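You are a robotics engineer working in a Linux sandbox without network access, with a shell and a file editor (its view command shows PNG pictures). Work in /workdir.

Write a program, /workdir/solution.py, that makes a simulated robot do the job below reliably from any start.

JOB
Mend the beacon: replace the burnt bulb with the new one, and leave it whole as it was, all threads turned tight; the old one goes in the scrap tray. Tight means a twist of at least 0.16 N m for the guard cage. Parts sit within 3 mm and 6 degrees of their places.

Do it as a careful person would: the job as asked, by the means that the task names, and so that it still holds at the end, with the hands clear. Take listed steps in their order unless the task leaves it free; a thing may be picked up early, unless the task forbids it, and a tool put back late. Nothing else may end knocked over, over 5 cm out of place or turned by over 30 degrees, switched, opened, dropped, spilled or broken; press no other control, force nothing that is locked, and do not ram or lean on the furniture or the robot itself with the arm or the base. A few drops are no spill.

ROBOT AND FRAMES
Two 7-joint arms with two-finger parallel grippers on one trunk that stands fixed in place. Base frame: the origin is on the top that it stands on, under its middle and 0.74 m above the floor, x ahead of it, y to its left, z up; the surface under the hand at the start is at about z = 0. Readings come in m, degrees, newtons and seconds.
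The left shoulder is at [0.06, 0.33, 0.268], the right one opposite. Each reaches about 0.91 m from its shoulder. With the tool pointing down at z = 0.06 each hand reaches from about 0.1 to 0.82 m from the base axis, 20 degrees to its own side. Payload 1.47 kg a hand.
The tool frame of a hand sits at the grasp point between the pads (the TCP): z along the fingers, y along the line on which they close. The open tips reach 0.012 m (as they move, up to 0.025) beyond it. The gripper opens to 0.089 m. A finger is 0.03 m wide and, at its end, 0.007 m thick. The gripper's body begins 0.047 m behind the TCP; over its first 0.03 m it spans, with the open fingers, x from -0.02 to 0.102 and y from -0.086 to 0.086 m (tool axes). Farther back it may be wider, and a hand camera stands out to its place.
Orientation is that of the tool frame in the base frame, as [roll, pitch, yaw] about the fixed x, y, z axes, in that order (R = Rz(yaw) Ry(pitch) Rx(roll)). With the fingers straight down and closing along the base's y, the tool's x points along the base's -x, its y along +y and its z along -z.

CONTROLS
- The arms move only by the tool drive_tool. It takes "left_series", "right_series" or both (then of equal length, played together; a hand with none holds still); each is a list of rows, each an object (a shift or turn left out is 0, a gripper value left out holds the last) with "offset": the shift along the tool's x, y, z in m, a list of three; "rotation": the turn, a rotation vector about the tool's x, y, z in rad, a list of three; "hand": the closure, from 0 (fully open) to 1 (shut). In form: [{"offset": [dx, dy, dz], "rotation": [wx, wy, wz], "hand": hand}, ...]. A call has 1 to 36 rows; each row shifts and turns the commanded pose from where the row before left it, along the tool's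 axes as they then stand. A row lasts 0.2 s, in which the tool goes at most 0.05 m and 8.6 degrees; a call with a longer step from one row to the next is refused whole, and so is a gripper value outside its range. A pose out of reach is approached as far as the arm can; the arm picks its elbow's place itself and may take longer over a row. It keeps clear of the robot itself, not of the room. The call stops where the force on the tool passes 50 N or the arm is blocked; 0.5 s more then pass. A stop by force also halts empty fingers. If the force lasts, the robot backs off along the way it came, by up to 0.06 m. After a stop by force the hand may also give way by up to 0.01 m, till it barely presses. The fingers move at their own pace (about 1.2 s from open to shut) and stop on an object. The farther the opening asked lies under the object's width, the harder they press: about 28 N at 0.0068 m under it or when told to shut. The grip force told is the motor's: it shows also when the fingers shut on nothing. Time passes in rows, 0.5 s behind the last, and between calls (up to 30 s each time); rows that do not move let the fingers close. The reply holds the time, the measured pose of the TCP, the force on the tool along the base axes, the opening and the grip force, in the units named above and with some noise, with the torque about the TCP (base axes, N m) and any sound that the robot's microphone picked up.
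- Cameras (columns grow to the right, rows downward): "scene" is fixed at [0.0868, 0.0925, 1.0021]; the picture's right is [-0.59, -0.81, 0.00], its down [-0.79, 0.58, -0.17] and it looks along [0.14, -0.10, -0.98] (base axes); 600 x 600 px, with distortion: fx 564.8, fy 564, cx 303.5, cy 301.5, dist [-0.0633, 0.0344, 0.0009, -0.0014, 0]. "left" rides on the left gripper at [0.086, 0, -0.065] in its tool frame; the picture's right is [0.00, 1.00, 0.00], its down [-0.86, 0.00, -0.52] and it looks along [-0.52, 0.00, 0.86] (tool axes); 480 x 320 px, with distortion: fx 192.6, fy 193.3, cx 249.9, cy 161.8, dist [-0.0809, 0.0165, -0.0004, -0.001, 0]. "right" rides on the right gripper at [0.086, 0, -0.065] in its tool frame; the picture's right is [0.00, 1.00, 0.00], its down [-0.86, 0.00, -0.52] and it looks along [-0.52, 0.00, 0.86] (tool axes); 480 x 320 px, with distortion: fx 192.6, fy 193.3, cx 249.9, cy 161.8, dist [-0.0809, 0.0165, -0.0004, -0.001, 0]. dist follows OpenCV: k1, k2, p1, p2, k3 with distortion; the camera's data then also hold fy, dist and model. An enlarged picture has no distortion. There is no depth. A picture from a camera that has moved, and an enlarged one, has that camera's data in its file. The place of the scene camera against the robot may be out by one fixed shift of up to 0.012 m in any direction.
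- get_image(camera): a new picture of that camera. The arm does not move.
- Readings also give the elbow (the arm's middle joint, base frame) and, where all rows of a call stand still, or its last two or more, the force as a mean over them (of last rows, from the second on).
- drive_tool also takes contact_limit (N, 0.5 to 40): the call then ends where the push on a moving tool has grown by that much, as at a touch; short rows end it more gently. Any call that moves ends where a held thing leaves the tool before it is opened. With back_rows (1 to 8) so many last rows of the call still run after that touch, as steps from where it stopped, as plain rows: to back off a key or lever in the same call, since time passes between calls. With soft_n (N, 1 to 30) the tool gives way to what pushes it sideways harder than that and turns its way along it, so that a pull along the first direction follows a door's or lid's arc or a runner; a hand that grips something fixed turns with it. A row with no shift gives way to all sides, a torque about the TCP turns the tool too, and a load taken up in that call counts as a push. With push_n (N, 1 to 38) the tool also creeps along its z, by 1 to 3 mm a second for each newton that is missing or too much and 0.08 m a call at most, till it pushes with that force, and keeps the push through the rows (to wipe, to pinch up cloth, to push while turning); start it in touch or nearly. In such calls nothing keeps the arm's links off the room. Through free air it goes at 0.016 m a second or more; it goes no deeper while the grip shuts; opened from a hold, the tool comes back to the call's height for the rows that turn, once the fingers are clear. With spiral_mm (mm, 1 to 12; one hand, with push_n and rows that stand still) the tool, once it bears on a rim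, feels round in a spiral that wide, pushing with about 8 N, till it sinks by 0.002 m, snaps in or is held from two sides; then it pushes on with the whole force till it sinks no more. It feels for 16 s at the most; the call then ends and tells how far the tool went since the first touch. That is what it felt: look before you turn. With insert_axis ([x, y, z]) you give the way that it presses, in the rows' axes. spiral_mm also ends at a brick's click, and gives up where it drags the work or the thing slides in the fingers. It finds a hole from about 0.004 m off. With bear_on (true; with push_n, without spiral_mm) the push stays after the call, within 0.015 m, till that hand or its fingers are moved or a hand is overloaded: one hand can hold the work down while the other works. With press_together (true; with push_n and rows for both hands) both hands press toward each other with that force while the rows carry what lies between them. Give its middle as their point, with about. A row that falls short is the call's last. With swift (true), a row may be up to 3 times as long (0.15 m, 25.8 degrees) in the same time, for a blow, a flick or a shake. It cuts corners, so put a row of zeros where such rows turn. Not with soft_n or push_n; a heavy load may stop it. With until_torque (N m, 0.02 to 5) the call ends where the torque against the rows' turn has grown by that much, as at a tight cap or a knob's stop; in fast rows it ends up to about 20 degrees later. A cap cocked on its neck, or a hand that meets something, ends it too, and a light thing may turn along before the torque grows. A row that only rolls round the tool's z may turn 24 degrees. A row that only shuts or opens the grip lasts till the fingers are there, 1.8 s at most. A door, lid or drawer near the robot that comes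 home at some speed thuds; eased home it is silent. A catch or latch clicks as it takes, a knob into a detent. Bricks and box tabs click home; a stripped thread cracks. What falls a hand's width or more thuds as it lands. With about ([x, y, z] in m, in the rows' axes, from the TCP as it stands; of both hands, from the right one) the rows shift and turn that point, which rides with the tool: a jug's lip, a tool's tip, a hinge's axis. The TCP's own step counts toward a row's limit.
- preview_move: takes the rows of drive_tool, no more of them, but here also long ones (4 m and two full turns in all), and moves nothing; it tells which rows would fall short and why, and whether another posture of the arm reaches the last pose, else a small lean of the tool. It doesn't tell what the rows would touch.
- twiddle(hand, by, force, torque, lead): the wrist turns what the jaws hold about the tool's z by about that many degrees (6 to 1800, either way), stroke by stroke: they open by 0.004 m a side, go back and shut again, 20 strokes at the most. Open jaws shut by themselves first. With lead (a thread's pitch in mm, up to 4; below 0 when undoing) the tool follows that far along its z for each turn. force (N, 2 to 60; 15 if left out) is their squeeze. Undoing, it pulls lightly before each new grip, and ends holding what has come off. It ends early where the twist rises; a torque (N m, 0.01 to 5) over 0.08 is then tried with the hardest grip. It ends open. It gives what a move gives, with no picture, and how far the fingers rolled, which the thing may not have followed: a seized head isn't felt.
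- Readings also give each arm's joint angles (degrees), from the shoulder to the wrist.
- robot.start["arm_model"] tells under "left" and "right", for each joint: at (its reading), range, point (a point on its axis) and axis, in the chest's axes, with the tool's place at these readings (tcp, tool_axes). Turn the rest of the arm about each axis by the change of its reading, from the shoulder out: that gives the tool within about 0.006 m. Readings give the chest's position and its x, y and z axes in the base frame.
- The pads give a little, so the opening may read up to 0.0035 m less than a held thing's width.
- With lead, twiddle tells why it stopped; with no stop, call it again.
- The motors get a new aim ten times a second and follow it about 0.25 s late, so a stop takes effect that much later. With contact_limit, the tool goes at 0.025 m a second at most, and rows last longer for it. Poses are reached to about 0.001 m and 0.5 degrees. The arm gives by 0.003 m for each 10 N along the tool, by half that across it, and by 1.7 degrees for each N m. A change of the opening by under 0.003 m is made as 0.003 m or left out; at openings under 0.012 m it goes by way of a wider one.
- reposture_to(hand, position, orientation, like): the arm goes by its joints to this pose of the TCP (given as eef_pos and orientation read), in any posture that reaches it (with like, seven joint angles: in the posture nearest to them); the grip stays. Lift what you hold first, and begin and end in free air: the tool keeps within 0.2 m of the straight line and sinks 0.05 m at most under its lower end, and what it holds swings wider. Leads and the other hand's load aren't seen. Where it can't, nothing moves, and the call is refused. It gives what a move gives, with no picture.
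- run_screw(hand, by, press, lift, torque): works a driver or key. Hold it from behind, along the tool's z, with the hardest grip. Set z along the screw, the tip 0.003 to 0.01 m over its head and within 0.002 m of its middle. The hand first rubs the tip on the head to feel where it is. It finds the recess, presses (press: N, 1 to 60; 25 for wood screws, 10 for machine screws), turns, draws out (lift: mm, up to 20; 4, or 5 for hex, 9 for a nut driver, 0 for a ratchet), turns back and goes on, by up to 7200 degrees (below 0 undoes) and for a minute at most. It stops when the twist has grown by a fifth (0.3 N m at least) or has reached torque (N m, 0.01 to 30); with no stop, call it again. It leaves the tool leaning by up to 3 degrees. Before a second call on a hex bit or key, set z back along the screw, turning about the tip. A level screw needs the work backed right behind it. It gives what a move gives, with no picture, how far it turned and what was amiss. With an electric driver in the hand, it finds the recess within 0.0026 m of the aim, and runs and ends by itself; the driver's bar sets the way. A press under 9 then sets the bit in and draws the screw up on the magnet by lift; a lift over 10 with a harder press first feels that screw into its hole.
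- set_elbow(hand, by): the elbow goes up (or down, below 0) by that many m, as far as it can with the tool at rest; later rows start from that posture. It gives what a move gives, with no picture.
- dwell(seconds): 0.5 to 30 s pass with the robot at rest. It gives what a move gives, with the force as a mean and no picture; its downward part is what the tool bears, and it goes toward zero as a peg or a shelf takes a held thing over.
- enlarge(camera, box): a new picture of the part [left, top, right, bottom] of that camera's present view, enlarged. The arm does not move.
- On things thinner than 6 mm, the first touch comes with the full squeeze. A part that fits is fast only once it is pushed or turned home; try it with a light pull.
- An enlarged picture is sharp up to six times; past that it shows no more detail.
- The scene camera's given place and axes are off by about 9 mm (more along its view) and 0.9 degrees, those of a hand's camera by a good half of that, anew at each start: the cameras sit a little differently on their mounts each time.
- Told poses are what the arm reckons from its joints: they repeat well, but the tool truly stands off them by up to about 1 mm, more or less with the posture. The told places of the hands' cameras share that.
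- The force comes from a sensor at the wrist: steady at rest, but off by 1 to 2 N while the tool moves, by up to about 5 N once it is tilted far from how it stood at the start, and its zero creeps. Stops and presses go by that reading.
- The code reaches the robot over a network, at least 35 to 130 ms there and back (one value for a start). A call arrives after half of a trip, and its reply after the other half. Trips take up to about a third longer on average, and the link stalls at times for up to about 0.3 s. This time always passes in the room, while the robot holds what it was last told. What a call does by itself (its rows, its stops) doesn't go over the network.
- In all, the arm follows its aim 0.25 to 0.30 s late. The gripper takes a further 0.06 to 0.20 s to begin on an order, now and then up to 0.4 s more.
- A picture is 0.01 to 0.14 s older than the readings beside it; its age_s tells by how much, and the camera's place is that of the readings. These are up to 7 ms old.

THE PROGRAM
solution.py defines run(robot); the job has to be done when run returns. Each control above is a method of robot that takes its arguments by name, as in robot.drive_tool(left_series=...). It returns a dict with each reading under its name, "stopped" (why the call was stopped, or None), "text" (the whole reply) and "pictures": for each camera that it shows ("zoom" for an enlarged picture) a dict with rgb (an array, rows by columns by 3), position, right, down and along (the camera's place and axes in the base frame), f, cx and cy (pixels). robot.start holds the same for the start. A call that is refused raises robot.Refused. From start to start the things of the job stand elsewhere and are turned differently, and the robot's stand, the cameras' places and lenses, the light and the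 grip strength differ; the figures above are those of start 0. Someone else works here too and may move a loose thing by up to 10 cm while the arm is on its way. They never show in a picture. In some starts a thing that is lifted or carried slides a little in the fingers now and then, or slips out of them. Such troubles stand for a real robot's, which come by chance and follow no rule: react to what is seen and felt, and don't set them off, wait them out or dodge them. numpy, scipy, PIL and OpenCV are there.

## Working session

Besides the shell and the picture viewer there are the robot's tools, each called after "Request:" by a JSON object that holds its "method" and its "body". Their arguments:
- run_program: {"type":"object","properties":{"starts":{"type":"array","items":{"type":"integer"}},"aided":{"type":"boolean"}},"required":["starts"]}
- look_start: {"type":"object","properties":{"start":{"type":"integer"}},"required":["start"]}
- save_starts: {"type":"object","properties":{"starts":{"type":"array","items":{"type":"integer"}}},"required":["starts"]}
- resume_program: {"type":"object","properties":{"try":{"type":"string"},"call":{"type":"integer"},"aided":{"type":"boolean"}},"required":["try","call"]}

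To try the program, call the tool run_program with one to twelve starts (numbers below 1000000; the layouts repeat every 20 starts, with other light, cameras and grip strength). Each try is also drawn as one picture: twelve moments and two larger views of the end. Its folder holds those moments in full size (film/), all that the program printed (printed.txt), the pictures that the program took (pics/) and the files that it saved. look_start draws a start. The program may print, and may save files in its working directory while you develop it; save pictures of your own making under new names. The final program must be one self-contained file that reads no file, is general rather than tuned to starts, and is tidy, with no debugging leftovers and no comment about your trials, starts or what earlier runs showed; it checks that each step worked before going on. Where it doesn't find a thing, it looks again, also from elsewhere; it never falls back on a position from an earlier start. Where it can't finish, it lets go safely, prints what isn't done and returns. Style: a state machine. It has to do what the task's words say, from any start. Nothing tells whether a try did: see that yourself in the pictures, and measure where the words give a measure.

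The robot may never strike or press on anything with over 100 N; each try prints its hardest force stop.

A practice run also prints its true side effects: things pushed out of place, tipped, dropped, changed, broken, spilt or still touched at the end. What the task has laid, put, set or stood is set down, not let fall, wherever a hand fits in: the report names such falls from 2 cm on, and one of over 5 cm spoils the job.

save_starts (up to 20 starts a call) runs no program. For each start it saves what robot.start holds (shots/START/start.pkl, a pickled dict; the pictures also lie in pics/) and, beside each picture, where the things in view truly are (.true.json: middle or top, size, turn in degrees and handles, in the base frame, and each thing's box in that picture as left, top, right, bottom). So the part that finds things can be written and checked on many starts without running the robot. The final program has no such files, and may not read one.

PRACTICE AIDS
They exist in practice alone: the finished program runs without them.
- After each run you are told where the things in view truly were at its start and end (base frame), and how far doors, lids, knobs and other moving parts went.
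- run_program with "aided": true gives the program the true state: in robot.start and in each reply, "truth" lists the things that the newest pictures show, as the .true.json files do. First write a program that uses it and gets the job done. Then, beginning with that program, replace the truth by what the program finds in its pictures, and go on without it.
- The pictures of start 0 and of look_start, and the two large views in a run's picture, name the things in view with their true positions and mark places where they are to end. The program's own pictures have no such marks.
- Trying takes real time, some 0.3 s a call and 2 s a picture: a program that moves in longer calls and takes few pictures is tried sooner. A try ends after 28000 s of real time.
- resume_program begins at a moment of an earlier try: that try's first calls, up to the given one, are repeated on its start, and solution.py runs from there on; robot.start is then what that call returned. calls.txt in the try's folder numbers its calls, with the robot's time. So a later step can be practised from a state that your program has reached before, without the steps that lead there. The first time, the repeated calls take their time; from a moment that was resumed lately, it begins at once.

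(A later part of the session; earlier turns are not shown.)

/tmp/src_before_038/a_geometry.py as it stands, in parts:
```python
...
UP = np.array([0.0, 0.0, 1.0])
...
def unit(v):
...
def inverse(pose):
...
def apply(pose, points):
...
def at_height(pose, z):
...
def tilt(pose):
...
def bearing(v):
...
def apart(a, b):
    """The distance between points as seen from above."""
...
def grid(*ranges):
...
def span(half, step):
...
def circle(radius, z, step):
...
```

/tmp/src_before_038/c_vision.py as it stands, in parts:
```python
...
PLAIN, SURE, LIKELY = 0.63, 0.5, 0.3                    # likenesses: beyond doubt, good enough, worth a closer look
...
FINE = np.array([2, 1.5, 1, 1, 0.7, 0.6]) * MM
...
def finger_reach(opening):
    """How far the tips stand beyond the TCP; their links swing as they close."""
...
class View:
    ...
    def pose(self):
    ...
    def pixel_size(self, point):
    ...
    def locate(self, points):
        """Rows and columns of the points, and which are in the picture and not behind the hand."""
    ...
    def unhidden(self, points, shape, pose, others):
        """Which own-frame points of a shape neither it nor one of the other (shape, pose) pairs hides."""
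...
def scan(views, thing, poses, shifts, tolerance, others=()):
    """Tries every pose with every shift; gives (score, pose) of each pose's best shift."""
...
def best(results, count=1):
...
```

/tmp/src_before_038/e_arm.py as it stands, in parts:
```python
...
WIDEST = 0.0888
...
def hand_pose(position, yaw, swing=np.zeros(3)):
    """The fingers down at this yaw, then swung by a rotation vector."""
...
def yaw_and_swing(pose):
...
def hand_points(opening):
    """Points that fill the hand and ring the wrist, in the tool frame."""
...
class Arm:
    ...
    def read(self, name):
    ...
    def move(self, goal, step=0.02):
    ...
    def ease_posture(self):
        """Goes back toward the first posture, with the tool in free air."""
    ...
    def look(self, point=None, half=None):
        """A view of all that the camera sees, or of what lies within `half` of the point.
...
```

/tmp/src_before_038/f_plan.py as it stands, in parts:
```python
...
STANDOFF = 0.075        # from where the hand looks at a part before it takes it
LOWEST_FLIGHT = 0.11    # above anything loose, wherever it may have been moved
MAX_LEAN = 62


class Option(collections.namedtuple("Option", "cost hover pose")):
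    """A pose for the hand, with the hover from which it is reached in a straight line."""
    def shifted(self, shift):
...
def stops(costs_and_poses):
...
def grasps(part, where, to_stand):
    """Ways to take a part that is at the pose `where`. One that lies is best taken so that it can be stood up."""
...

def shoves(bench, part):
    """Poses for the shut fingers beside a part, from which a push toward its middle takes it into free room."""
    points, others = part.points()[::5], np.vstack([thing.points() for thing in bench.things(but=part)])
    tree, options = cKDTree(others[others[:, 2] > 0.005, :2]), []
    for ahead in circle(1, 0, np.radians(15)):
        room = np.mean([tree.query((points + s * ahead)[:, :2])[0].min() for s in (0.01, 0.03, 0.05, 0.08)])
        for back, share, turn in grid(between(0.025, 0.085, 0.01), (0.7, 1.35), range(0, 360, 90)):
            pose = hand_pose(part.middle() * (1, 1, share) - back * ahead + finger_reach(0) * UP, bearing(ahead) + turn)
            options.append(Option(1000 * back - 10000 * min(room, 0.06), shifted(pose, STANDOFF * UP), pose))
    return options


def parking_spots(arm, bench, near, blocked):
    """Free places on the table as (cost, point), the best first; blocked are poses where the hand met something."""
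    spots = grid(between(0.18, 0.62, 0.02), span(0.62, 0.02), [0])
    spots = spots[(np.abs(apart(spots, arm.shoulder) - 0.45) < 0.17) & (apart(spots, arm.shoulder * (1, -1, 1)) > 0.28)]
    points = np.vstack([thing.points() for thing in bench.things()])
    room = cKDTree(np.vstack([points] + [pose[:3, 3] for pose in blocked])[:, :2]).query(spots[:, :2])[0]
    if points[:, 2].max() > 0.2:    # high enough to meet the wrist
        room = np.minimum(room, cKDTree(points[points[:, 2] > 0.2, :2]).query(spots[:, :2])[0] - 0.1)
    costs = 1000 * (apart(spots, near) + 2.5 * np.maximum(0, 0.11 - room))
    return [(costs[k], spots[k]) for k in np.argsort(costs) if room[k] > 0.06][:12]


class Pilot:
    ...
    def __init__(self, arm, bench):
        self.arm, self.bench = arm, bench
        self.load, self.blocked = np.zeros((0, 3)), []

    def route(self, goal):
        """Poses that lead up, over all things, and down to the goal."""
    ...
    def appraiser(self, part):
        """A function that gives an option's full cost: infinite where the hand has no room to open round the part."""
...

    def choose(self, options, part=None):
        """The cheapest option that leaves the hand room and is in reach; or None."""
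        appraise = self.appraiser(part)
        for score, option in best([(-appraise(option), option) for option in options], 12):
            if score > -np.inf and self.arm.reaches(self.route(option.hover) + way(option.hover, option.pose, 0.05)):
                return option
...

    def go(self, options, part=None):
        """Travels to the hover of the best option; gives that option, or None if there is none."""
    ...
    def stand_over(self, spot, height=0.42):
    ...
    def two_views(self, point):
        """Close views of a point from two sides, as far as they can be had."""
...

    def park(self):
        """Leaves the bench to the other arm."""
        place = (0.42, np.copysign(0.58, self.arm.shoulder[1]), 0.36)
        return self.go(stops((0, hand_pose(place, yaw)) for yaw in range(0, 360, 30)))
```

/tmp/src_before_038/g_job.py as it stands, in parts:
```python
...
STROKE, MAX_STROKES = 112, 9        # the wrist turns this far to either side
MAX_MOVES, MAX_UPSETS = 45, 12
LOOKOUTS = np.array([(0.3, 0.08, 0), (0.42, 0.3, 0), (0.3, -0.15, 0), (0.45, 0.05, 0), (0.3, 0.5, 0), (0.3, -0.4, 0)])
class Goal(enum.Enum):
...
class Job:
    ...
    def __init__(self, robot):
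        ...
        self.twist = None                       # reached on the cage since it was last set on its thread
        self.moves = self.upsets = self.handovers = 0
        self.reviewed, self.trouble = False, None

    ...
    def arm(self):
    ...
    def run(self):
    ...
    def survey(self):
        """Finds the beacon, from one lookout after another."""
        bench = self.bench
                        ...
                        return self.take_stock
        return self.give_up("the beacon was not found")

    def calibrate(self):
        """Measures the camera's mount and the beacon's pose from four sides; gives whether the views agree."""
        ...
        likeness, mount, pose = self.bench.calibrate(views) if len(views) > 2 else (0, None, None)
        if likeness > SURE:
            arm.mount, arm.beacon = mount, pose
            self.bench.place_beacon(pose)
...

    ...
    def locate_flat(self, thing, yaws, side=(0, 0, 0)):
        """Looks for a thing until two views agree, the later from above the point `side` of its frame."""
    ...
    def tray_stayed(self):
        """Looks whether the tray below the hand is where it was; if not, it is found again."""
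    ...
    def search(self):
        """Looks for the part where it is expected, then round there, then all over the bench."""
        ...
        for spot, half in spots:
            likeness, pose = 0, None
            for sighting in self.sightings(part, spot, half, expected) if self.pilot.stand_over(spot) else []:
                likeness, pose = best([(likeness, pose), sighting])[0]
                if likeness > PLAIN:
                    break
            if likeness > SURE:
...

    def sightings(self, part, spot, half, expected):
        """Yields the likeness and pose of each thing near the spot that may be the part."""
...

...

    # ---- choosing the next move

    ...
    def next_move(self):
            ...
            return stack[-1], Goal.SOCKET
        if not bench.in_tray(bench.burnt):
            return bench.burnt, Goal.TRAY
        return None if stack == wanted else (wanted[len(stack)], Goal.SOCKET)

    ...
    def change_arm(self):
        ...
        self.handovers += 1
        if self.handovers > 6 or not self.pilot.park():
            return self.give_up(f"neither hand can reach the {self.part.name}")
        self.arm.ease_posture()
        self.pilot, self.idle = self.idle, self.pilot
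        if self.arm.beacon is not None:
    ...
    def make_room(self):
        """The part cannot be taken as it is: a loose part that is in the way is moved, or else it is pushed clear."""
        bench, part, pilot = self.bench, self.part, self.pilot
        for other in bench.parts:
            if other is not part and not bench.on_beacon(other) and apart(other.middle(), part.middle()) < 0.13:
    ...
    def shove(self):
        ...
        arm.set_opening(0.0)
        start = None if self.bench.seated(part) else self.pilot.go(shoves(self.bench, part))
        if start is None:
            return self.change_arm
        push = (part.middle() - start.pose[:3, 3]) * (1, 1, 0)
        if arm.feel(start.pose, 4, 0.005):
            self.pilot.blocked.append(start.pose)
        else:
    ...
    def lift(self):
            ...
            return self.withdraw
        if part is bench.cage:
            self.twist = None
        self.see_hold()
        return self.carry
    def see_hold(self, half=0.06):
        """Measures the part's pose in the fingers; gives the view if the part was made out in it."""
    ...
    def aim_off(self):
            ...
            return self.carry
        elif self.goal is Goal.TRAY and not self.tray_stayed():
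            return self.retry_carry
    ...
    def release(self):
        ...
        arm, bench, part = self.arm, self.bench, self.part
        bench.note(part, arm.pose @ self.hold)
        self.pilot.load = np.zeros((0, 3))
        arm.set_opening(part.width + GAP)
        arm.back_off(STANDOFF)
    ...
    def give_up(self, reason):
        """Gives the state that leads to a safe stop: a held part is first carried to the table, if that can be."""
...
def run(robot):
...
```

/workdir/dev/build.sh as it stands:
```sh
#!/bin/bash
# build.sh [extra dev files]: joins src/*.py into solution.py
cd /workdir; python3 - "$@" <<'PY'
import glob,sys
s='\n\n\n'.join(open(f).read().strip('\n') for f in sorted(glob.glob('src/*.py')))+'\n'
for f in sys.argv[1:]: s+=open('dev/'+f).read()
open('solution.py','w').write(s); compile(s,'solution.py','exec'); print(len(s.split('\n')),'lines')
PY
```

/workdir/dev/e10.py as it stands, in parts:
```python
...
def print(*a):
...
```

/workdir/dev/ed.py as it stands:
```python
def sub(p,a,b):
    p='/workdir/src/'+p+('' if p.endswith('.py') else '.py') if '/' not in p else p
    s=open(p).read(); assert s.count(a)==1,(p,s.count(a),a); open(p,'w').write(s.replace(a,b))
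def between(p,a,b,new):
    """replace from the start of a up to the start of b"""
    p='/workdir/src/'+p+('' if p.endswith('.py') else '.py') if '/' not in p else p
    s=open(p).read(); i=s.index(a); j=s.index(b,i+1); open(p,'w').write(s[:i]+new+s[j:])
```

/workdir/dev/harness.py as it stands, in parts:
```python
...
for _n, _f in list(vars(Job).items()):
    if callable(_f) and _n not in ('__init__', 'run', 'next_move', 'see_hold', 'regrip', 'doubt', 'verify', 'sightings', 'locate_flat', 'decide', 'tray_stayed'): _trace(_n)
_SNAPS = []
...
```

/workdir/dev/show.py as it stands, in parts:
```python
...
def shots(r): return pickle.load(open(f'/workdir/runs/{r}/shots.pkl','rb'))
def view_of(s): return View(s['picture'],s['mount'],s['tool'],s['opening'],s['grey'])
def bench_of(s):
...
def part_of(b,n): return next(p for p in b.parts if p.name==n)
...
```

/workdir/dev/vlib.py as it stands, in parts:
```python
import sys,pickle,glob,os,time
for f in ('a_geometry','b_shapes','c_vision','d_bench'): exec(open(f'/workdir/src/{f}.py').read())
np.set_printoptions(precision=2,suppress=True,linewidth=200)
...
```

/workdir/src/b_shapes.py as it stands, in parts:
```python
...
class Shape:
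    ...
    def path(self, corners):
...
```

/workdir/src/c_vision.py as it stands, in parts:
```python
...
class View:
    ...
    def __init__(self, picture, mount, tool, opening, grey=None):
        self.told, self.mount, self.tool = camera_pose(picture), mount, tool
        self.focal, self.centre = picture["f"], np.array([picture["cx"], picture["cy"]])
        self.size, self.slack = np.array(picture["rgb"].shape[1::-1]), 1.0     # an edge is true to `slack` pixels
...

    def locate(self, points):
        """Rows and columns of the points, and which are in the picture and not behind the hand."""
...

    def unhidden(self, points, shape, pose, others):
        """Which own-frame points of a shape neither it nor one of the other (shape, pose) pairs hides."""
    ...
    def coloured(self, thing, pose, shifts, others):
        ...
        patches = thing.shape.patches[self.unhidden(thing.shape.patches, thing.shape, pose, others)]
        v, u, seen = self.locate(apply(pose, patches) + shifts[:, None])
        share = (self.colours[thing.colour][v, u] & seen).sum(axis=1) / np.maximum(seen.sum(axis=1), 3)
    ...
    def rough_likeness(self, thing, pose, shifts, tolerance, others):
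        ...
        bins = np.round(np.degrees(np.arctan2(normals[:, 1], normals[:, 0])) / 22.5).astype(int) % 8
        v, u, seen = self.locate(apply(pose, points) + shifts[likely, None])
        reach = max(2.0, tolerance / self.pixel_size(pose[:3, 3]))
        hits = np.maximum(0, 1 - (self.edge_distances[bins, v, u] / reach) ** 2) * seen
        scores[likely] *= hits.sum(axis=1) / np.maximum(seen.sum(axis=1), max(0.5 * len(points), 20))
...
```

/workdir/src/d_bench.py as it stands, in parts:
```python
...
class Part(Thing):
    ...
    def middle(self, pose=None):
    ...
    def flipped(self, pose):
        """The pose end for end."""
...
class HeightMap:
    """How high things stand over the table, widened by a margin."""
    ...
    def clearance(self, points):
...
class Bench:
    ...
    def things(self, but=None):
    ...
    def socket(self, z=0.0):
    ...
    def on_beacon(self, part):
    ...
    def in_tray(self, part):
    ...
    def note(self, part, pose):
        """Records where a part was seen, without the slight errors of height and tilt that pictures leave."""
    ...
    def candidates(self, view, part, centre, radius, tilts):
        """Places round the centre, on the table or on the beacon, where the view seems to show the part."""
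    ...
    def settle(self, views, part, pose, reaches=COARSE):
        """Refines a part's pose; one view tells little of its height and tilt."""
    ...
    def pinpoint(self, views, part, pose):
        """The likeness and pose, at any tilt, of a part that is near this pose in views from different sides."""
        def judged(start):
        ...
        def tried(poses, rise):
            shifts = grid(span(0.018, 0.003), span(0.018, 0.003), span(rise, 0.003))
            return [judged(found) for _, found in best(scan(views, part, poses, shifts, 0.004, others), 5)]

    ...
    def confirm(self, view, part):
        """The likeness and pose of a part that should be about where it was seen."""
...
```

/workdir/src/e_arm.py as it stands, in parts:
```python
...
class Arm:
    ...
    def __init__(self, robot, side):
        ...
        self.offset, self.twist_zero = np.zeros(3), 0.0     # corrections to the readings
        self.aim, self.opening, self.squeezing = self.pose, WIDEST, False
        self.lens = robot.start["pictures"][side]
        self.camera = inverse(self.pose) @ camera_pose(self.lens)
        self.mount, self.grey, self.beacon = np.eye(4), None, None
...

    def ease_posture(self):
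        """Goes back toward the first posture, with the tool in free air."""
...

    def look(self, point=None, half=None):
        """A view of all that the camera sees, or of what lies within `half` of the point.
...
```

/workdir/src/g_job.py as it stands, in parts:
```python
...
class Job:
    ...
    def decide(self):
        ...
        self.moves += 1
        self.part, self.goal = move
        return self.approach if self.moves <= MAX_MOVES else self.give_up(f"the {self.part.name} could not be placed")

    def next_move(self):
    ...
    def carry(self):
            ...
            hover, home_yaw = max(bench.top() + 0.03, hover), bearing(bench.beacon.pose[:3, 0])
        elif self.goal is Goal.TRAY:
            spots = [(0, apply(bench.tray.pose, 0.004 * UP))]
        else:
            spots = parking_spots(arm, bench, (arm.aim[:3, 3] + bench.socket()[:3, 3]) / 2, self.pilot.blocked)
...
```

```bash
sleep 240; cat /tmp/bash_jobs.1000/dd707ad7c6bd/stdout; top -bn1 | head -12
```

```text
027_start52 56 was  0.85 0.5 | now 0.86 0 true 0 err [ 0.3  1.5 -0. ] flip 0.59 4 s
027_start54 64 was  0.53 91.3 | now 0.52 45 true 101 err [-8.8  0.7 -6.6] flip 0.36 102 s
027_start55 52 was  0.57 88.1 | now 0.61 89 true 90 err [-0.1  1.6 -1. ] flip 0.31 86 s
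027_start57 20 was  0.55 91.9 | now 0.59 92 true 90 err [-0.3  0.3 -2.5] flip 0.29 86 s
027_start58 21 was  0.72 90.8 | now 0.7 91 true 90 err [ 0.8 -0.2 -2.7] flip 0.31 91 s
027_start59 22 was  0.59 87.9 | now 0.55 89 true 90 err [-0.9  1.3 -1.4] flip 0.24 89 s
027_start59 49 was  0.60 87.9 | now 0.57 89 true 90 err [-1.   1.1 -1.3] flip 0.31 87 s
027_start59 54 was  0.58 86.3 | now 0.37 55 true 90 err [10.8 -2.3 -3.8] flip 0.24 84 s
028_start54 17 was  0.73 100.5 | now 0.68 101 true 101 err [ 0.8  0.5 -0.2] flip 0.29 96 s
top - 05:26:27 up  9:54,  0 users,  load average: 1.10, 1.08, 1.01
Tasks: 81 total, 2 running, 79 sleep, 0 d-sleep, 0 stopped, 0 zombie
%Cpu(s): 47.2 us,  1.9 sy,  0.0 ni, 35.8 id,  5.7 wa,  0.0 hi,  0.0 si,  9.4 st 
MiB Mem :   3984.7 total,   3421.5 free,    510.0 used,    285.0 buff/cache     
MiB Swap:      0.0 total,      0.0 free,      0.0 used.   3474.7 avail Mem 

  PID USER      PR  NI    VIRT    RES    SHR S  %CPU  %MEM     TIME+ COMMAND
 7805 agent     20   0  708364 242048  49784 R  95.0   5.9  12:39.64 python3.13
    1 root      10 -10   62964  12244   9220 S   0.0   0.3   1:33.08 process_a+
    2 root      20   0       0      0      0 S   0.0   0.0   0:00.02 kthreadd
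    3 root      20   0       0      0      0 S   0.0   0.0   0:00.00 pool_work+
    4 root       0 -20       0      0      0 I   0.0   0.0   0:00.00 kworker/R+
```

```bash
kill -- -$(cat /tmp/bash_jobs.1000/dd707ad7c6bd/pid); cd /workdir/dev && cat > p3.py <<'EOF'
from ed import *
between('c_vision','''    def locate(self, points):''','''    def unhidden(''','''    def locate(self, points, shifts=np.zeros(3)):
        """Rows and columns of the points after each shift, and which are in the picture and not behind the hand."""
        camera = inverse(self.pose)
        x, y, depth = map(np.add.outer, np.float32(shifts @ camera[:3, :3].T).T, np.float32(apply(camera, points)).T)
        scale, (width, height) = self.focal / np.maximum(depth, 1e-3), self.size.tolist()
        u = np.clip(x * scale + float(self.centre[0] + 0.5), 0, width - 1).astype(int)
        v = np.clip(y * scale + float(self.centre[1] + 0.5), 0, height - 1).astype(int)
        return v, u, (u > 2) & (v > 2) & (u < width - 3) & (v < height - 3) & (depth < self.hand_depth[v, u])

''')
sub('c_vision','self.locate(apply(pose, patches) + shifts[:, None])','self.locate(apply(pose, patches), shifts)')
sub('c_vision','self.locate(apply(pose, points) + shifts[likely, None])','self.locate(apply(pose, points), shifts[likely])')
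sub('c_vision','''picture["f"], np.array''','''float(picture["f"]), np.array''')
sub('c_vision','''        reach = max(2.0, tolerance / self.pixel_size(pose[:3, 3]))
        hits''','''        reach = max(2.0, float(tolerance / self.pixel_size(pose[:3, 3])))
        hits''')
sub('d_bench','''            shifts = grid(span(0.018, 0.003), span(0.018, 0.003), span(rise, 0.003))
            return [judged(found) for _, found in best(scan(views, part, poses, shifts, 0.004, others), 5)]''','''            shifts = grid(span(0.02, 0.004), span(0.02, 0.004), span(rise, 0.004))
            return [judged(found) for _, found in best(scan(views, part, poses, shifts, 0.0045, others), 6)]''')
EOF
python3 p3.py; cat > t20.py <<'EOF'
from show import *
import cProfile,pstats
S=shots('027_start55'); i=52; s=S[i]; b=bench_of(s); p=b.dome;V=[view_of(S[i-1]),view_of(s)]
cProfile.run('print(b.pinpoint(V,p,p.pose)[0])','/tmp/prof'); pstats.Stats('/tmp/prof').sort_stats('tottime').print_stats(10)
EOF
OMP_NUM_THREADS=1 python3 t20.py | head -30
```

```text
0.6153333333333333
Sat Dec 26 05:27:30 2026    /tmp/prof

         767731 function calls in 14.019 seconds

   Ordered by: internal time
   List reduced from 162 to 10 due to restriction <10>

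   ncalls  tottime  percall  cumtime  percall filename:lineno(function)
     1328    4.414    0.003    5.247    0.004 <string>:107(locate)
      486    2.841    0.006   10.944    0.023 <string>:169(rough_likeness)
     2616    1.618    0.001    2.419    0.001 <string>:63(hides)
     9070    0.545    0.000    0.545    0.000 {method 'astype' of 'numpy.ndarray' objects}
    16535    0.494    0.000    0.494    0.000 {method 'reduce' of 'numpy.ufunc' objects}
     3904    0.336    0.000    0.336    0.000 {built-in method numpy._core._multiarray_umath.interp}
      802    0.289    0.000    1.061    0.001 <string>:74(edges)
      320    0.226    0.001    2.219    0.007 <string>:133(match)
    12987    0.224    0.000    0.229    0.000 <string>:41(apply)
```

```bash
cd /workdir/dev && export OMP_NUM_THREADS=1 && cat > t21.py <<'EOF'
from show import *
import re
# single-view confirms of dome / collar off the beacon: right end against wrong end
for name,tn in (('dome','beacon dome'),):
  rows=[]
  for r in sorted(glob.glob('/workdir/runs/0[23]*_start*')):
    r=os.path.basename(r)
    if r<'026' or not os.path.exists(f'/workdir/runs/{r}/log.txt'): continue
    L=[l for l in open(f'/workdir/runs/{r}/log.txt') if re.search(rf'confirm #\d+ \S+ {name} 0\.[5-9]',l)]
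    if not L: continue
    S=shots(r); n=0
    for l in L:
        i=int(re.search(r'#(\d+)',l).group(1)); s=S[i]; b=bench_of(s); p=part_of(b,name)
        if name not in s['poses'] or tn not in s['truth'] or b.on_beacon(p): continue
        t=s['truth'][tn]
        if apart(p.middle(),t['centre'])>0.02: continue
        n+=1
        if n>4: break
        v=view_of(s); lk,pose=b.confirm(v,p); fl=b.settle([v],p,p.flipped(pose),FINE)[0]
        was=float(l.split(name)[1][:5])
        rows.append((t['tilt'],was,lk,fl))
        if t['tilt']>5 or tilt(pose)>5 or lk-fl<0.1: print(r,i,s['state'],'was',was,'now',round(lk,2),round(tilt(pose)),'true',t['tilt'],'flip',round(fl,2),flush=True)
  R=np.array(rows); U=R[R[:,0]<5]; print(len(U),'upright: was',U[:,1].min(),U[:,1].mean(),'now',U[:,2].min(),U[:,2].mean(),'flip max',U[:,3].max(), 'margin',(U[:,2]-U[:,3]).min())
EOF
(python3 t19.py > /tmp/a0 &) ; timeout 560 python3 t21.py; cat /tmp/a0
```

```text
027_start54 62 search was 0.51 now 0.43 91 true 101 flip 0.35
027_start55 53 approach was 0.67 now 0.76 89 true 90 flip 0.19
027_start55 57 check was 0.63 now 0.66 91 true 90 flip 0.25
027_start57 56 approach was 0.81 now 0.81 92 true 90 flip 0.42
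027_start59 42 approach was 0.52 now 0.52 88 true 90 flip 0.18
027_start59 50 approach was 0.51 now 0.51 88 true 90 flip 0.16
027_start59 55 approach was 0.71 now 0.71 86 true 90 flip 0.2
027_start59 65 approach was 0.92 now 0.92 88 true 90 flip 0.35
028_start54 18 approach was 0.76 now 0.7 101 true 101 flip 0.31
028_start54 22 check was 0.79 now 0.78 89 true 90 flip 0.33
028_start54 23 approach was 0.64 now 0.64 89 true 90 flip 0.25
029_start58 70 search was 0.52 now 0.52 0 true 90 flip 0.27
030_start58 14 search was 0.5 now 0.5 92 true 90 flip 0.43
030_start58 17 approach was 0.82 now 0.82 91 true 90 flip 0.24
030_start58 18 approach was 0.78 now 0.78 91 true 90 flip 0.34
030_start58 19 approach was 0.74 now 0.74 90 true 90 flip 0.2
031_start58 1 search was 0.54 now 0.56 92 true 90 flip 0.45
031_start58 4 approach was 0.76 now 0.76 91 true 90 flip 0.32
034_start58 17 approach was 0.7 now 0.7 91 true 90 flip 0.37
036_start58 19 approach was 0.8 now 0.8 90 true 90 flip 0.35
037_start103 60 search was 0.72 now 0.72 46 true 134 flip 0.3
037_start103 63 approach was 0.5 now 0.5 47 true 134 flip 0.42
037_start103 66 search was 0.69 now 0.69 46 true 134 flip 0.29
037_start103 71 search was 0.66 now 0.66 46 true 134 flip 0.34
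037_start104 18 search was 0.61 now 0.61 3 true 151 flip 0.51
037_start104 40 approach was 0.71 now 0.71 30 true 151 flip 0.35
037_start104 52 search was 0.76 now 0.73 90 true 90 flip 0.25
037_start104 56 search was 0.57 now 0.57 89 true 90 flip 0.29
037_start105 60 search was 0.64 now 0.64 90 true 90 flip 0.19
037_start105 89 search was 0.51 now 0.51 89 true 89 flip 0.17
037_start106 86 search was 0.51 now 0.51 91 true 90 flip 0.33
037_start106 90 search was 0.5 now 0.54 90 true 90 flip 0.21
037_start108 82 approach was 0.81 now 0.81 89 true 90 flip 0.35
62 upright: was 0.77 0.8893548387096774 now 0.7746478873239436 0.8890334195220376 flip max 0.4634146341463415 margin 0.3573433640242534
027_start52 56 was  0.85 0.5 | now 0.86 0 true 0 err [ 0.3  1.5 -0. ] flip 0.59 0 s
027_start54 64 was  0.53 91.3 | now 0.51 45 true 101 err [-8.7  0.8 -6.7] flip 0.36 14 s
027_start55 52 was  0.57 88.1 | now 0.62 89 true 90 err [-0.   1.7 -1.1] flip 0.31 9 s
027_start57 20 was  0.55 91.9 | now 0.59 92 true 90 err [-0.3  0.3 -2.5] flip 0.3 8 s
027_start58 21 was  0.72 90.8 | now 0.7 91 true 90 err [ 0.7 -0.  -2.8] flip 0.29 9 s
027_start59 22 was  0.59 87.9 | now 0.57 89 true 90 err [-0.9  1.3 -1.4] flip 0.29 8 s
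027_start59 49 was  0.60 87.9 | now 0.57 89 true 90 err [-1.   1.1 -1.3] flip 0.31 7 s
027_start59 54 was  0.58 86.3 | now 0.4 62 true 90 err [ 8.7 -2.2 -0.8] flip 0.28 7 s
028_start54 17 was  0.73 100.5 | now 0.69 101 true 101 err [ 0.8  0.5 -0.3] flip 0.31 11 s
```

```bash
sleep 200; tail -n +10 /tmp/a0; cd /workdir/dev; python3 show.py 027_start59 53 54 027_start54 63 64
```

```text
029_start58 8 was  0.66 92.0 | now 0.67 92 true 90 err [ 0.6 -0.3 -1.9] flip 0.38 12 s
029_start58 29 was  0.81 89.3 | now 0.81 91 true 90 err [ 0.9 -0.5 -1.7] flip 0.34 10 s
029_start58 34 was  0.72 90.9 | now 0.73 90 true 90 err [ 0.9 -0.7 -1.5] flip 0.31 9 s
030_start58 3 was  0.76 89.0 | now 0.73 91 true 90 err [-0.2 -0.6 -2.3] flip 0.31 12 s
030_start58 7 was  0.75 90.8 | now 0.77 90 true 90 err [ 0.2 -1.1 -1.7] flip 0.31 13 s
030_start58 16 was  0.72 90.3 | now 0.72 91 true 90 err [ 0.6 -1.1 -1.6] flip 0.34 11 s
031_start58 3 was  0.68 89.6 | now 0.72 92 true 90 err [ 0.5 -1.3 -1.3] flip 0.3 11 s
034_start58 16 was  0.69 90.4 | now 0.7 90 true 90 err [ 0.8  0.4 -2.9] flip 0.29 9 s
036_start58 18 was  0.70 90.2 | now 0.64 87 true 90 err [ 1.1 -0.1 -2.1] flip 0.34 0 s
037_start103 25 was  0.55 38.9 | now 0.69 133 true 134 err [-0.7 -0.3 -0.1] flip 0.37 9 s
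037_start103 30 was  0.53 41.1 | now 0.64 134 true 134 err [ 0.2  1.5 -1.4] flip 0.37 8 s
037_start103 35 was  0.55 46.5 | now 0.67 133 true 134 err [-0.6 -0.1  0.1] flip 0.42 8 s
037_start104 20 was  0.74 27.6 | now 0.76 151 true 151 err [-0.9 -0.7 -1. ] flip 0.63 7 s
037_start104 47 was  0.52 77.1 | now 0.53 77 true 90 err [-1.   0.  -1.2] flip 0.29 6 s
037_start104 50 was  0.57 79.1 | now 0.64 89 true 90 err [ 0.1  0.7 -0.9] flip 0.32 7 s
037_start105 62 was  0.57 88.0 | now 0.57 89 true 90 err [ 1.6  0.4 -0.9] flip 0.21 6 s
037_start105 72 was  0.58 88.7 | now 0.6 88 true 90 err [ 0.3 -0.4 -1.1] flip 0.27 6 s
037_start105 75 was  0.66 88.8 | now 0.68 90 true 90 err [ 0.9  0.1 -0.8] flip 0.33 5 s
037_start106 66 was  0.68 88.2 | now 0.7 89 true 90 err [-0.3  0.3 -0.1] flip 0.36 6 s
037_start106 70 was  0.74 88.3 | now 0.39 41 true 90 err [ 0.1  3.8 -7. ] flip 0.24 6 s
037_start106 76 was  0.67 87.7 | now 0.7 89 true 90 err [-0.3  0.4 -0.5] flip 0.35 6 s
037_start108 22 was  0.67 90.7 | now 0.39 14 true 90 err [  9.7  -1.1 -15.6] flip 0.11 8 s
037_start108 81 was  0.66 88.6 | now 0.68 89 true 90 err [ 0.5 -0.7 -1.4] flip 0.36 8 s
```

View /workdir/my/z.png

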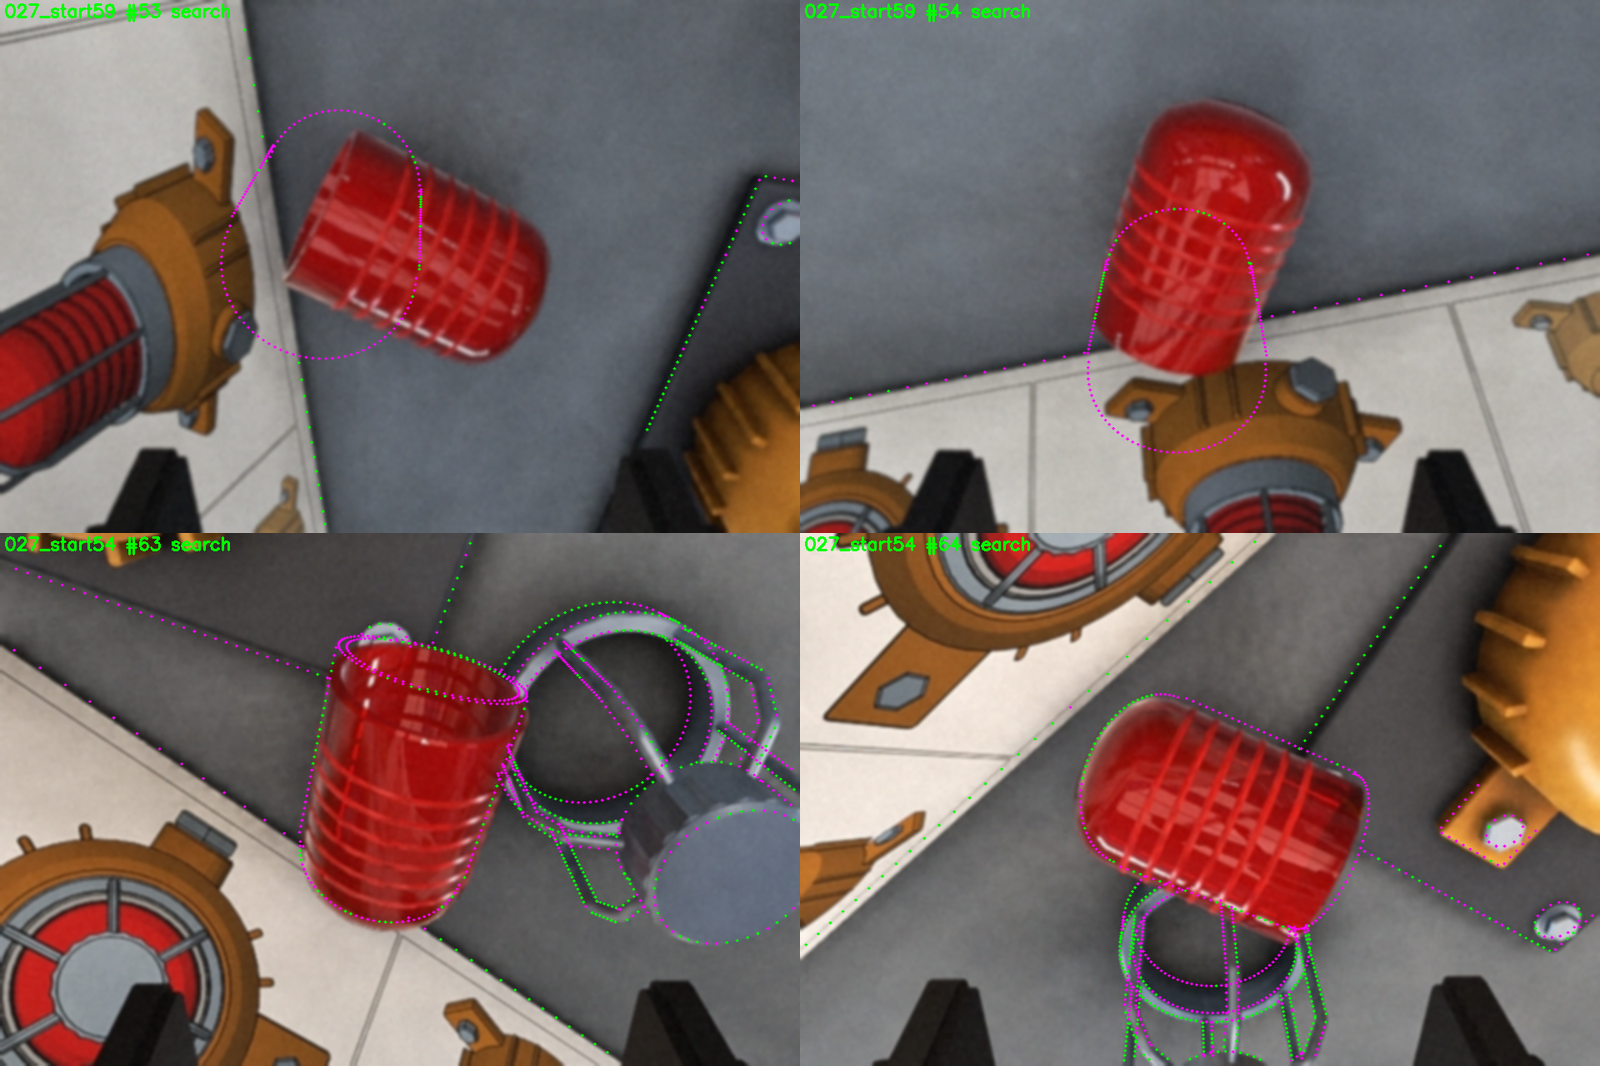

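```bash
cd /workdir/dev && cat > p4.py <<'EOF'
from ed import *
# ---- arm
sub('e_arm','''        self.aim, self.opening, self.squeezing = self.pose, WIDEST, False
''','''        self.aim, self.opening, self.squeezing = self.pose, WIDEST, False
        self.first_yaw = yaw_and_swing(self.aim)[0] - bearing(self.aim[:3, 3] - self.shoulder)
''')
between('e_arm','''    def ease_posture(self):''','''    def look(''','''    def ease_posture(self, position):
        """Goes by its joints, through free air, to the posture like the first one that has the hand there."""
        pose = hand_pose(position, self.first_yaw + bearing(position - self.shoulder))
        angles = Rotation.from_matrix(pose[:3, :3]).as_euler("xyz", degrees=True)
        try:
            self.reply = self.robot.reposture_to(hand=self.side, position=position.tolist(),
                                                 orientation=angles.tolist(), like=self.first_posture)
            self.aim = self.pose
        except self.robot.Refused:
            pass

''')
# ---- plan
between('f_plan','''def shoves(bench, part):''','''def parking_spots(''','')
sub('f_plan','''MAX_LEAN = 62
''','''SHOVE = 0.02            # how far past a part's middle the fingers go when they push it
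MAX_LEAN = 62
''')
sub('f_plan','''        self.load, self.blocked = np.zeros((0, 3)), []
''','''        self.load, self.blocked = np.zeros((0, 3)), []
        self.berth = np.array([0.42, np.copysign(0.58, arm.shoulder[1]), 0.36])
''')
sub('f_plan','''    def choose(self, options''','''    def shoves(self, part):
        """Poses for the shut fingers beside a part, from which a push takes it to where it is easier to grasp."""
        others = np.vstack([thing.points() for thing in self.bench.things(but=part)])
        tree, heights = cKDTree(others[others[:, 2] > 0.005, :2]), HeightMap(others, 0.004)
        appraise, holds = self.appraiser(part), grasps(part, part.pose, True)
        middle, points, options = part.middle(), part.points()[::5], []
        for ahead in circle(1, 0, np.radians(15)):
            shift = ahead * (SHOVE + 0.01 - ((points - middle) @ ahead).min())
            if (middle + shift)[0] < min(NEAREST, middle[0]):
                continue
            room = np.mean([min(tree.query((points + s * shift)[:, :2])[0].min(), 0.03) for s in (0.2, 0.6, 1)])
            cost = min([1000] + [appraise(hold.shifted(shift)) for hold in holds]) - 20000 * room
            for back, share, turn in grid(between(0.025, 0.085, 0.01), (0.7, 1.35), range(0, 360, 90)):
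                pose = hand_pose(middle * (1, 1, share) - back * ahead + finger_reach(0) * UP, bearing(ahead) + turn)
                hand = apply(pose, hand_points(0.0))
                if all(heights.clearance(hand + s * ahead) > 0.002 for s in between(0, back + SHOVE, 0.02)):
                    options.append(Option(cost + 1000 * back, shifted(pose, STANDOFF * UP), pose))
        return options

    def choose(self, options''')
sub('f_plan','''SHOVE = 0.02 ''','''NEAREST = 0.18          # no part is taken nearer to the robot's edge of the table
SHOVE = 0.02 ''')
sub('f_plan','grid(between(0.18, 0.62, 0.02)','grid(between(NEAREST, 0.62, 0.02)')
s=open('/workdir/src/f_plan.py').read(); i=s.index('    def park(self):')
open('/workdir/src/f_plan.py','w').write(s[:i]+'''    def park(self):
        """Leaves the bench to the other arm."""
        return self.go(stops((0, hand_pose(self.berth, yaw)) for yaw in range(0, 360, 30)))

    def stand_down(self):
        """Parks the arm, however cramped it is, in a posture fit for new work; gives whether it got there."""
        if not self.park():
            self.arm.move(at_height(self.arm.aim, self.berth[2]))
        self.arm.ease_posture(self.berth)
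        return apart(self.arm.pose[:3, 3], self.berth) < 0.05
''')
# ---- job
sub('g_job','MAX_MOVES, MAX_UPSETS = 45, 12','MAX_MOVES, MAX_UPSETS, MAX_HANDOVERS = 45, 12, 10')
sub('g_job','''        self.moves = self.upsets = self.handovers = 0
''','''        self.scrapped = False                   # whether the burnt bulb was set down in the tray, and did not fall in
        self.moves = self.upsets = self.handovers = self.balks = 0
''')
between('g_job','''        """Finds the beacon, from one lookout after another."""''','''        return self.give_up("the beacon was not found")''','''        """Finds the beacon and measures the camera's place by it."""
        bench = self.bench
        self.idle.park()
        for _ in range(3):
            if self.locate_flat(bench.beacon, range(-180, 0, 6)):
                for part in (bench.burnt, bench.collar, bench.dome, bench.cage):
                    part.pose = bench.socket(part.seat)
                if self.calibrate():
                    return self.take_stock
''')
between('g_job','''            likeness, pose = 0, None
            for sighting in''','''            if likeness > SURE:
                bench.note(part, pose)''','''            likeness, pose = 0, None
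            for guess in self.guesses(spot, half, expected) if self.pilot.stand_over(spot) else []:
                if likeness < SURE or (likeness < PLAIN and apart(part.middle(pose), part.middle(guess[1])) > 0.03):
                    likeness, pose = best([(likeness, pose), self.verify(*guess)])[0]
''')
between('g_job','''    def sightings(''','''    # ---- choosing the next move''','''    def guesses(self, spot, half, expected):
        """The likeness and pose of the things near the spot that may be the part, the likeliest first."""
        def glance(pose):
            part.pose = pose
            guess, part.pose = bench.confirm(self.arm.look(part.middle(), 0.07), part), None
            return guess

        bench, part = self.bench, self.part
        view = self.arm.look(spot, half) if half else self.arm.look()
        found = [glance(expected)] if half and part.points(expected)[:, 2].min() < 0.02 else []
        for tilts in ([0], [part.lying, 180]):
            if not any(likeness > SURE for likeness, _ in found):
                found += [glance(pose) for _, pose in bench.candidates(view, part, spot, half or 0.3, tilts)]
        return [guess for guess in best(found, 4) if guess[0] > LIKELY]

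    def verify(self, likeness, pose):
        """Looks at what may be the part from two sides, unless it plainly stands on the table."""
        if not (likeness > PLAIN and tilt(pose) < 5 and pose[2, 3] < 0.006):
            views = self.pilot.two_views(self.part.middle(pose))
            if views:
                likeness, pose = self.bench.pinpoint(views, self.part, pose)
        return likeness * (self.part.points(pose)[:, 2].min() > -0.007), pose

''')
sub('g_job','''        if not bench.in_tray(bench.burnt):
            return bench.burnt''','''        if not (self.scrapped and bench.in_tray(bench.burnt)):
            return bench.burnt''')
sub('g_job','''        if self.handovers > 6 or not self.pilot.park():
            return self.give_up(f"neither hand can reach the {self.part.name}")
        self.arm.ease_posture()
''','''        if self.handovers > MAX_HANDOVERS or not self.pilot.stand_down():
            return self.give_up(f"neither hand can reach the {self.part.name}")
''')
sub('g_job','''        """The part cannot be taken as it is: a loose part that is in the way is moved, or else it is pushed clear."""
        bench, part, pilot = self.bench, self.part, self.pilot
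''','''        """The part cannot be taken: the other arm tries, or a part in the way is moved, or it is pushed clear."""
        bench, part, pilot = self.bench, self.part, self.pilot
        self.balks += 1
        if self.balks % 2 and np.isfinite(list(map(pilot.appraiser(part), grasps(part, part.pose, True)))).any():
            return self.change_arm
        if part is bench.burnt and bench.in_tray(part):
            self.scrapped = True
            return self.decide
''')
sub('g_job','self.pilot.go(shoves(self.bench, part))','self.pilot.go(self.pilot.shoves(part))')
sub('g_job','''        push = (part.middle() - start.pose[:3, 3]) * (1, 1, 0)
''','''        push = (part.middle() - start.pose[:3, 3]) * (1, 1, 0)
        push += SHOVE * unit(push)
''')
sub('g_job','''        if part is bench.cage:
            self.twist = None
        self.see_hold()''','''        self.twist = None if part is bench.cage else self.twist
        self.scrapped, self.balks = self.scrapped and part is not bench.burnt, 0
        self.see_hold()''')
sub('g_job','''        elif self.goal is Goal.TRAY and not self.tray_stayed():''','''        elif self.goal is Goal.TRAY and tilt(arm.aim) > 160 and not self.tray_stayed():''')
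sub('g_job','''        bench.note(part, arm.pose @ self.hold)
        self.pilot.load''','''        bench.note(part, arm.pose @ self.hold)
        self.scrapped = self.scrapped or self.goal is Goal.TRAY
        self.pilot.load''')
EOF
python3 p4.py && sed -i "s/'sightings', /'guesses', /" harness.py && ./build.sh harness.py && awk 'length>120{print FILENAME": "FNR}' ../src/*.py; grep -n "'dome' not in\|part.pose = None" ../src/g_job.py
```

```text
1815 lines
299:        part.pose = None
```

```bash
cd /workdir/dev && cat > p5.py <<'EOF'
from ed import *
sub('g_job','''        self.scrapped = False                   # whether the burnt bulb was set down in the tray, and did not fall in
''','''        self.retakes = 0                        # tries left to set down a burnt bulb that has fallen into the tray
''')
sub('g_job','''        if not (self.scrapped and bench.in_tray(bench.burnt)):''','''        if self.retakes > 0 or not bench.in_tray(bench.burnt):''')
sub('g_job','''        if part is bench.burnt and bench.in_tray(part):
            self.scrapped = True
            return self.decide
''','''        if part is bench.burnt and bench.in_tray(part):
            return self.decide
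''')
sub('g_job','''        self.part, self.goal = move
''','''        self.part, self.goal = move
        self.retakes -= self.goal is Goal.TRAY
''')
sub('g_job','''        self.twist = None if part is bench.cage else self.twist
        self.scrapped, self.balks = self.scrapped and part is not bench.burnt, 0
''','''        self.balks = 0
        if part is bench.cage:
            self.twist = None
        elif part is bench.burnt:
            self.retakes = 3
''')
sub('g_job','''        self.scrapped = self.scrapped or self.goal is Goal.TRAY
''','''        if self.goal is Goal.TRAY:
            self.retakes = 0
''')
EOF
python3 p5.py && ./build.sh harness.py drops.py
```

```text
1843 lines
```

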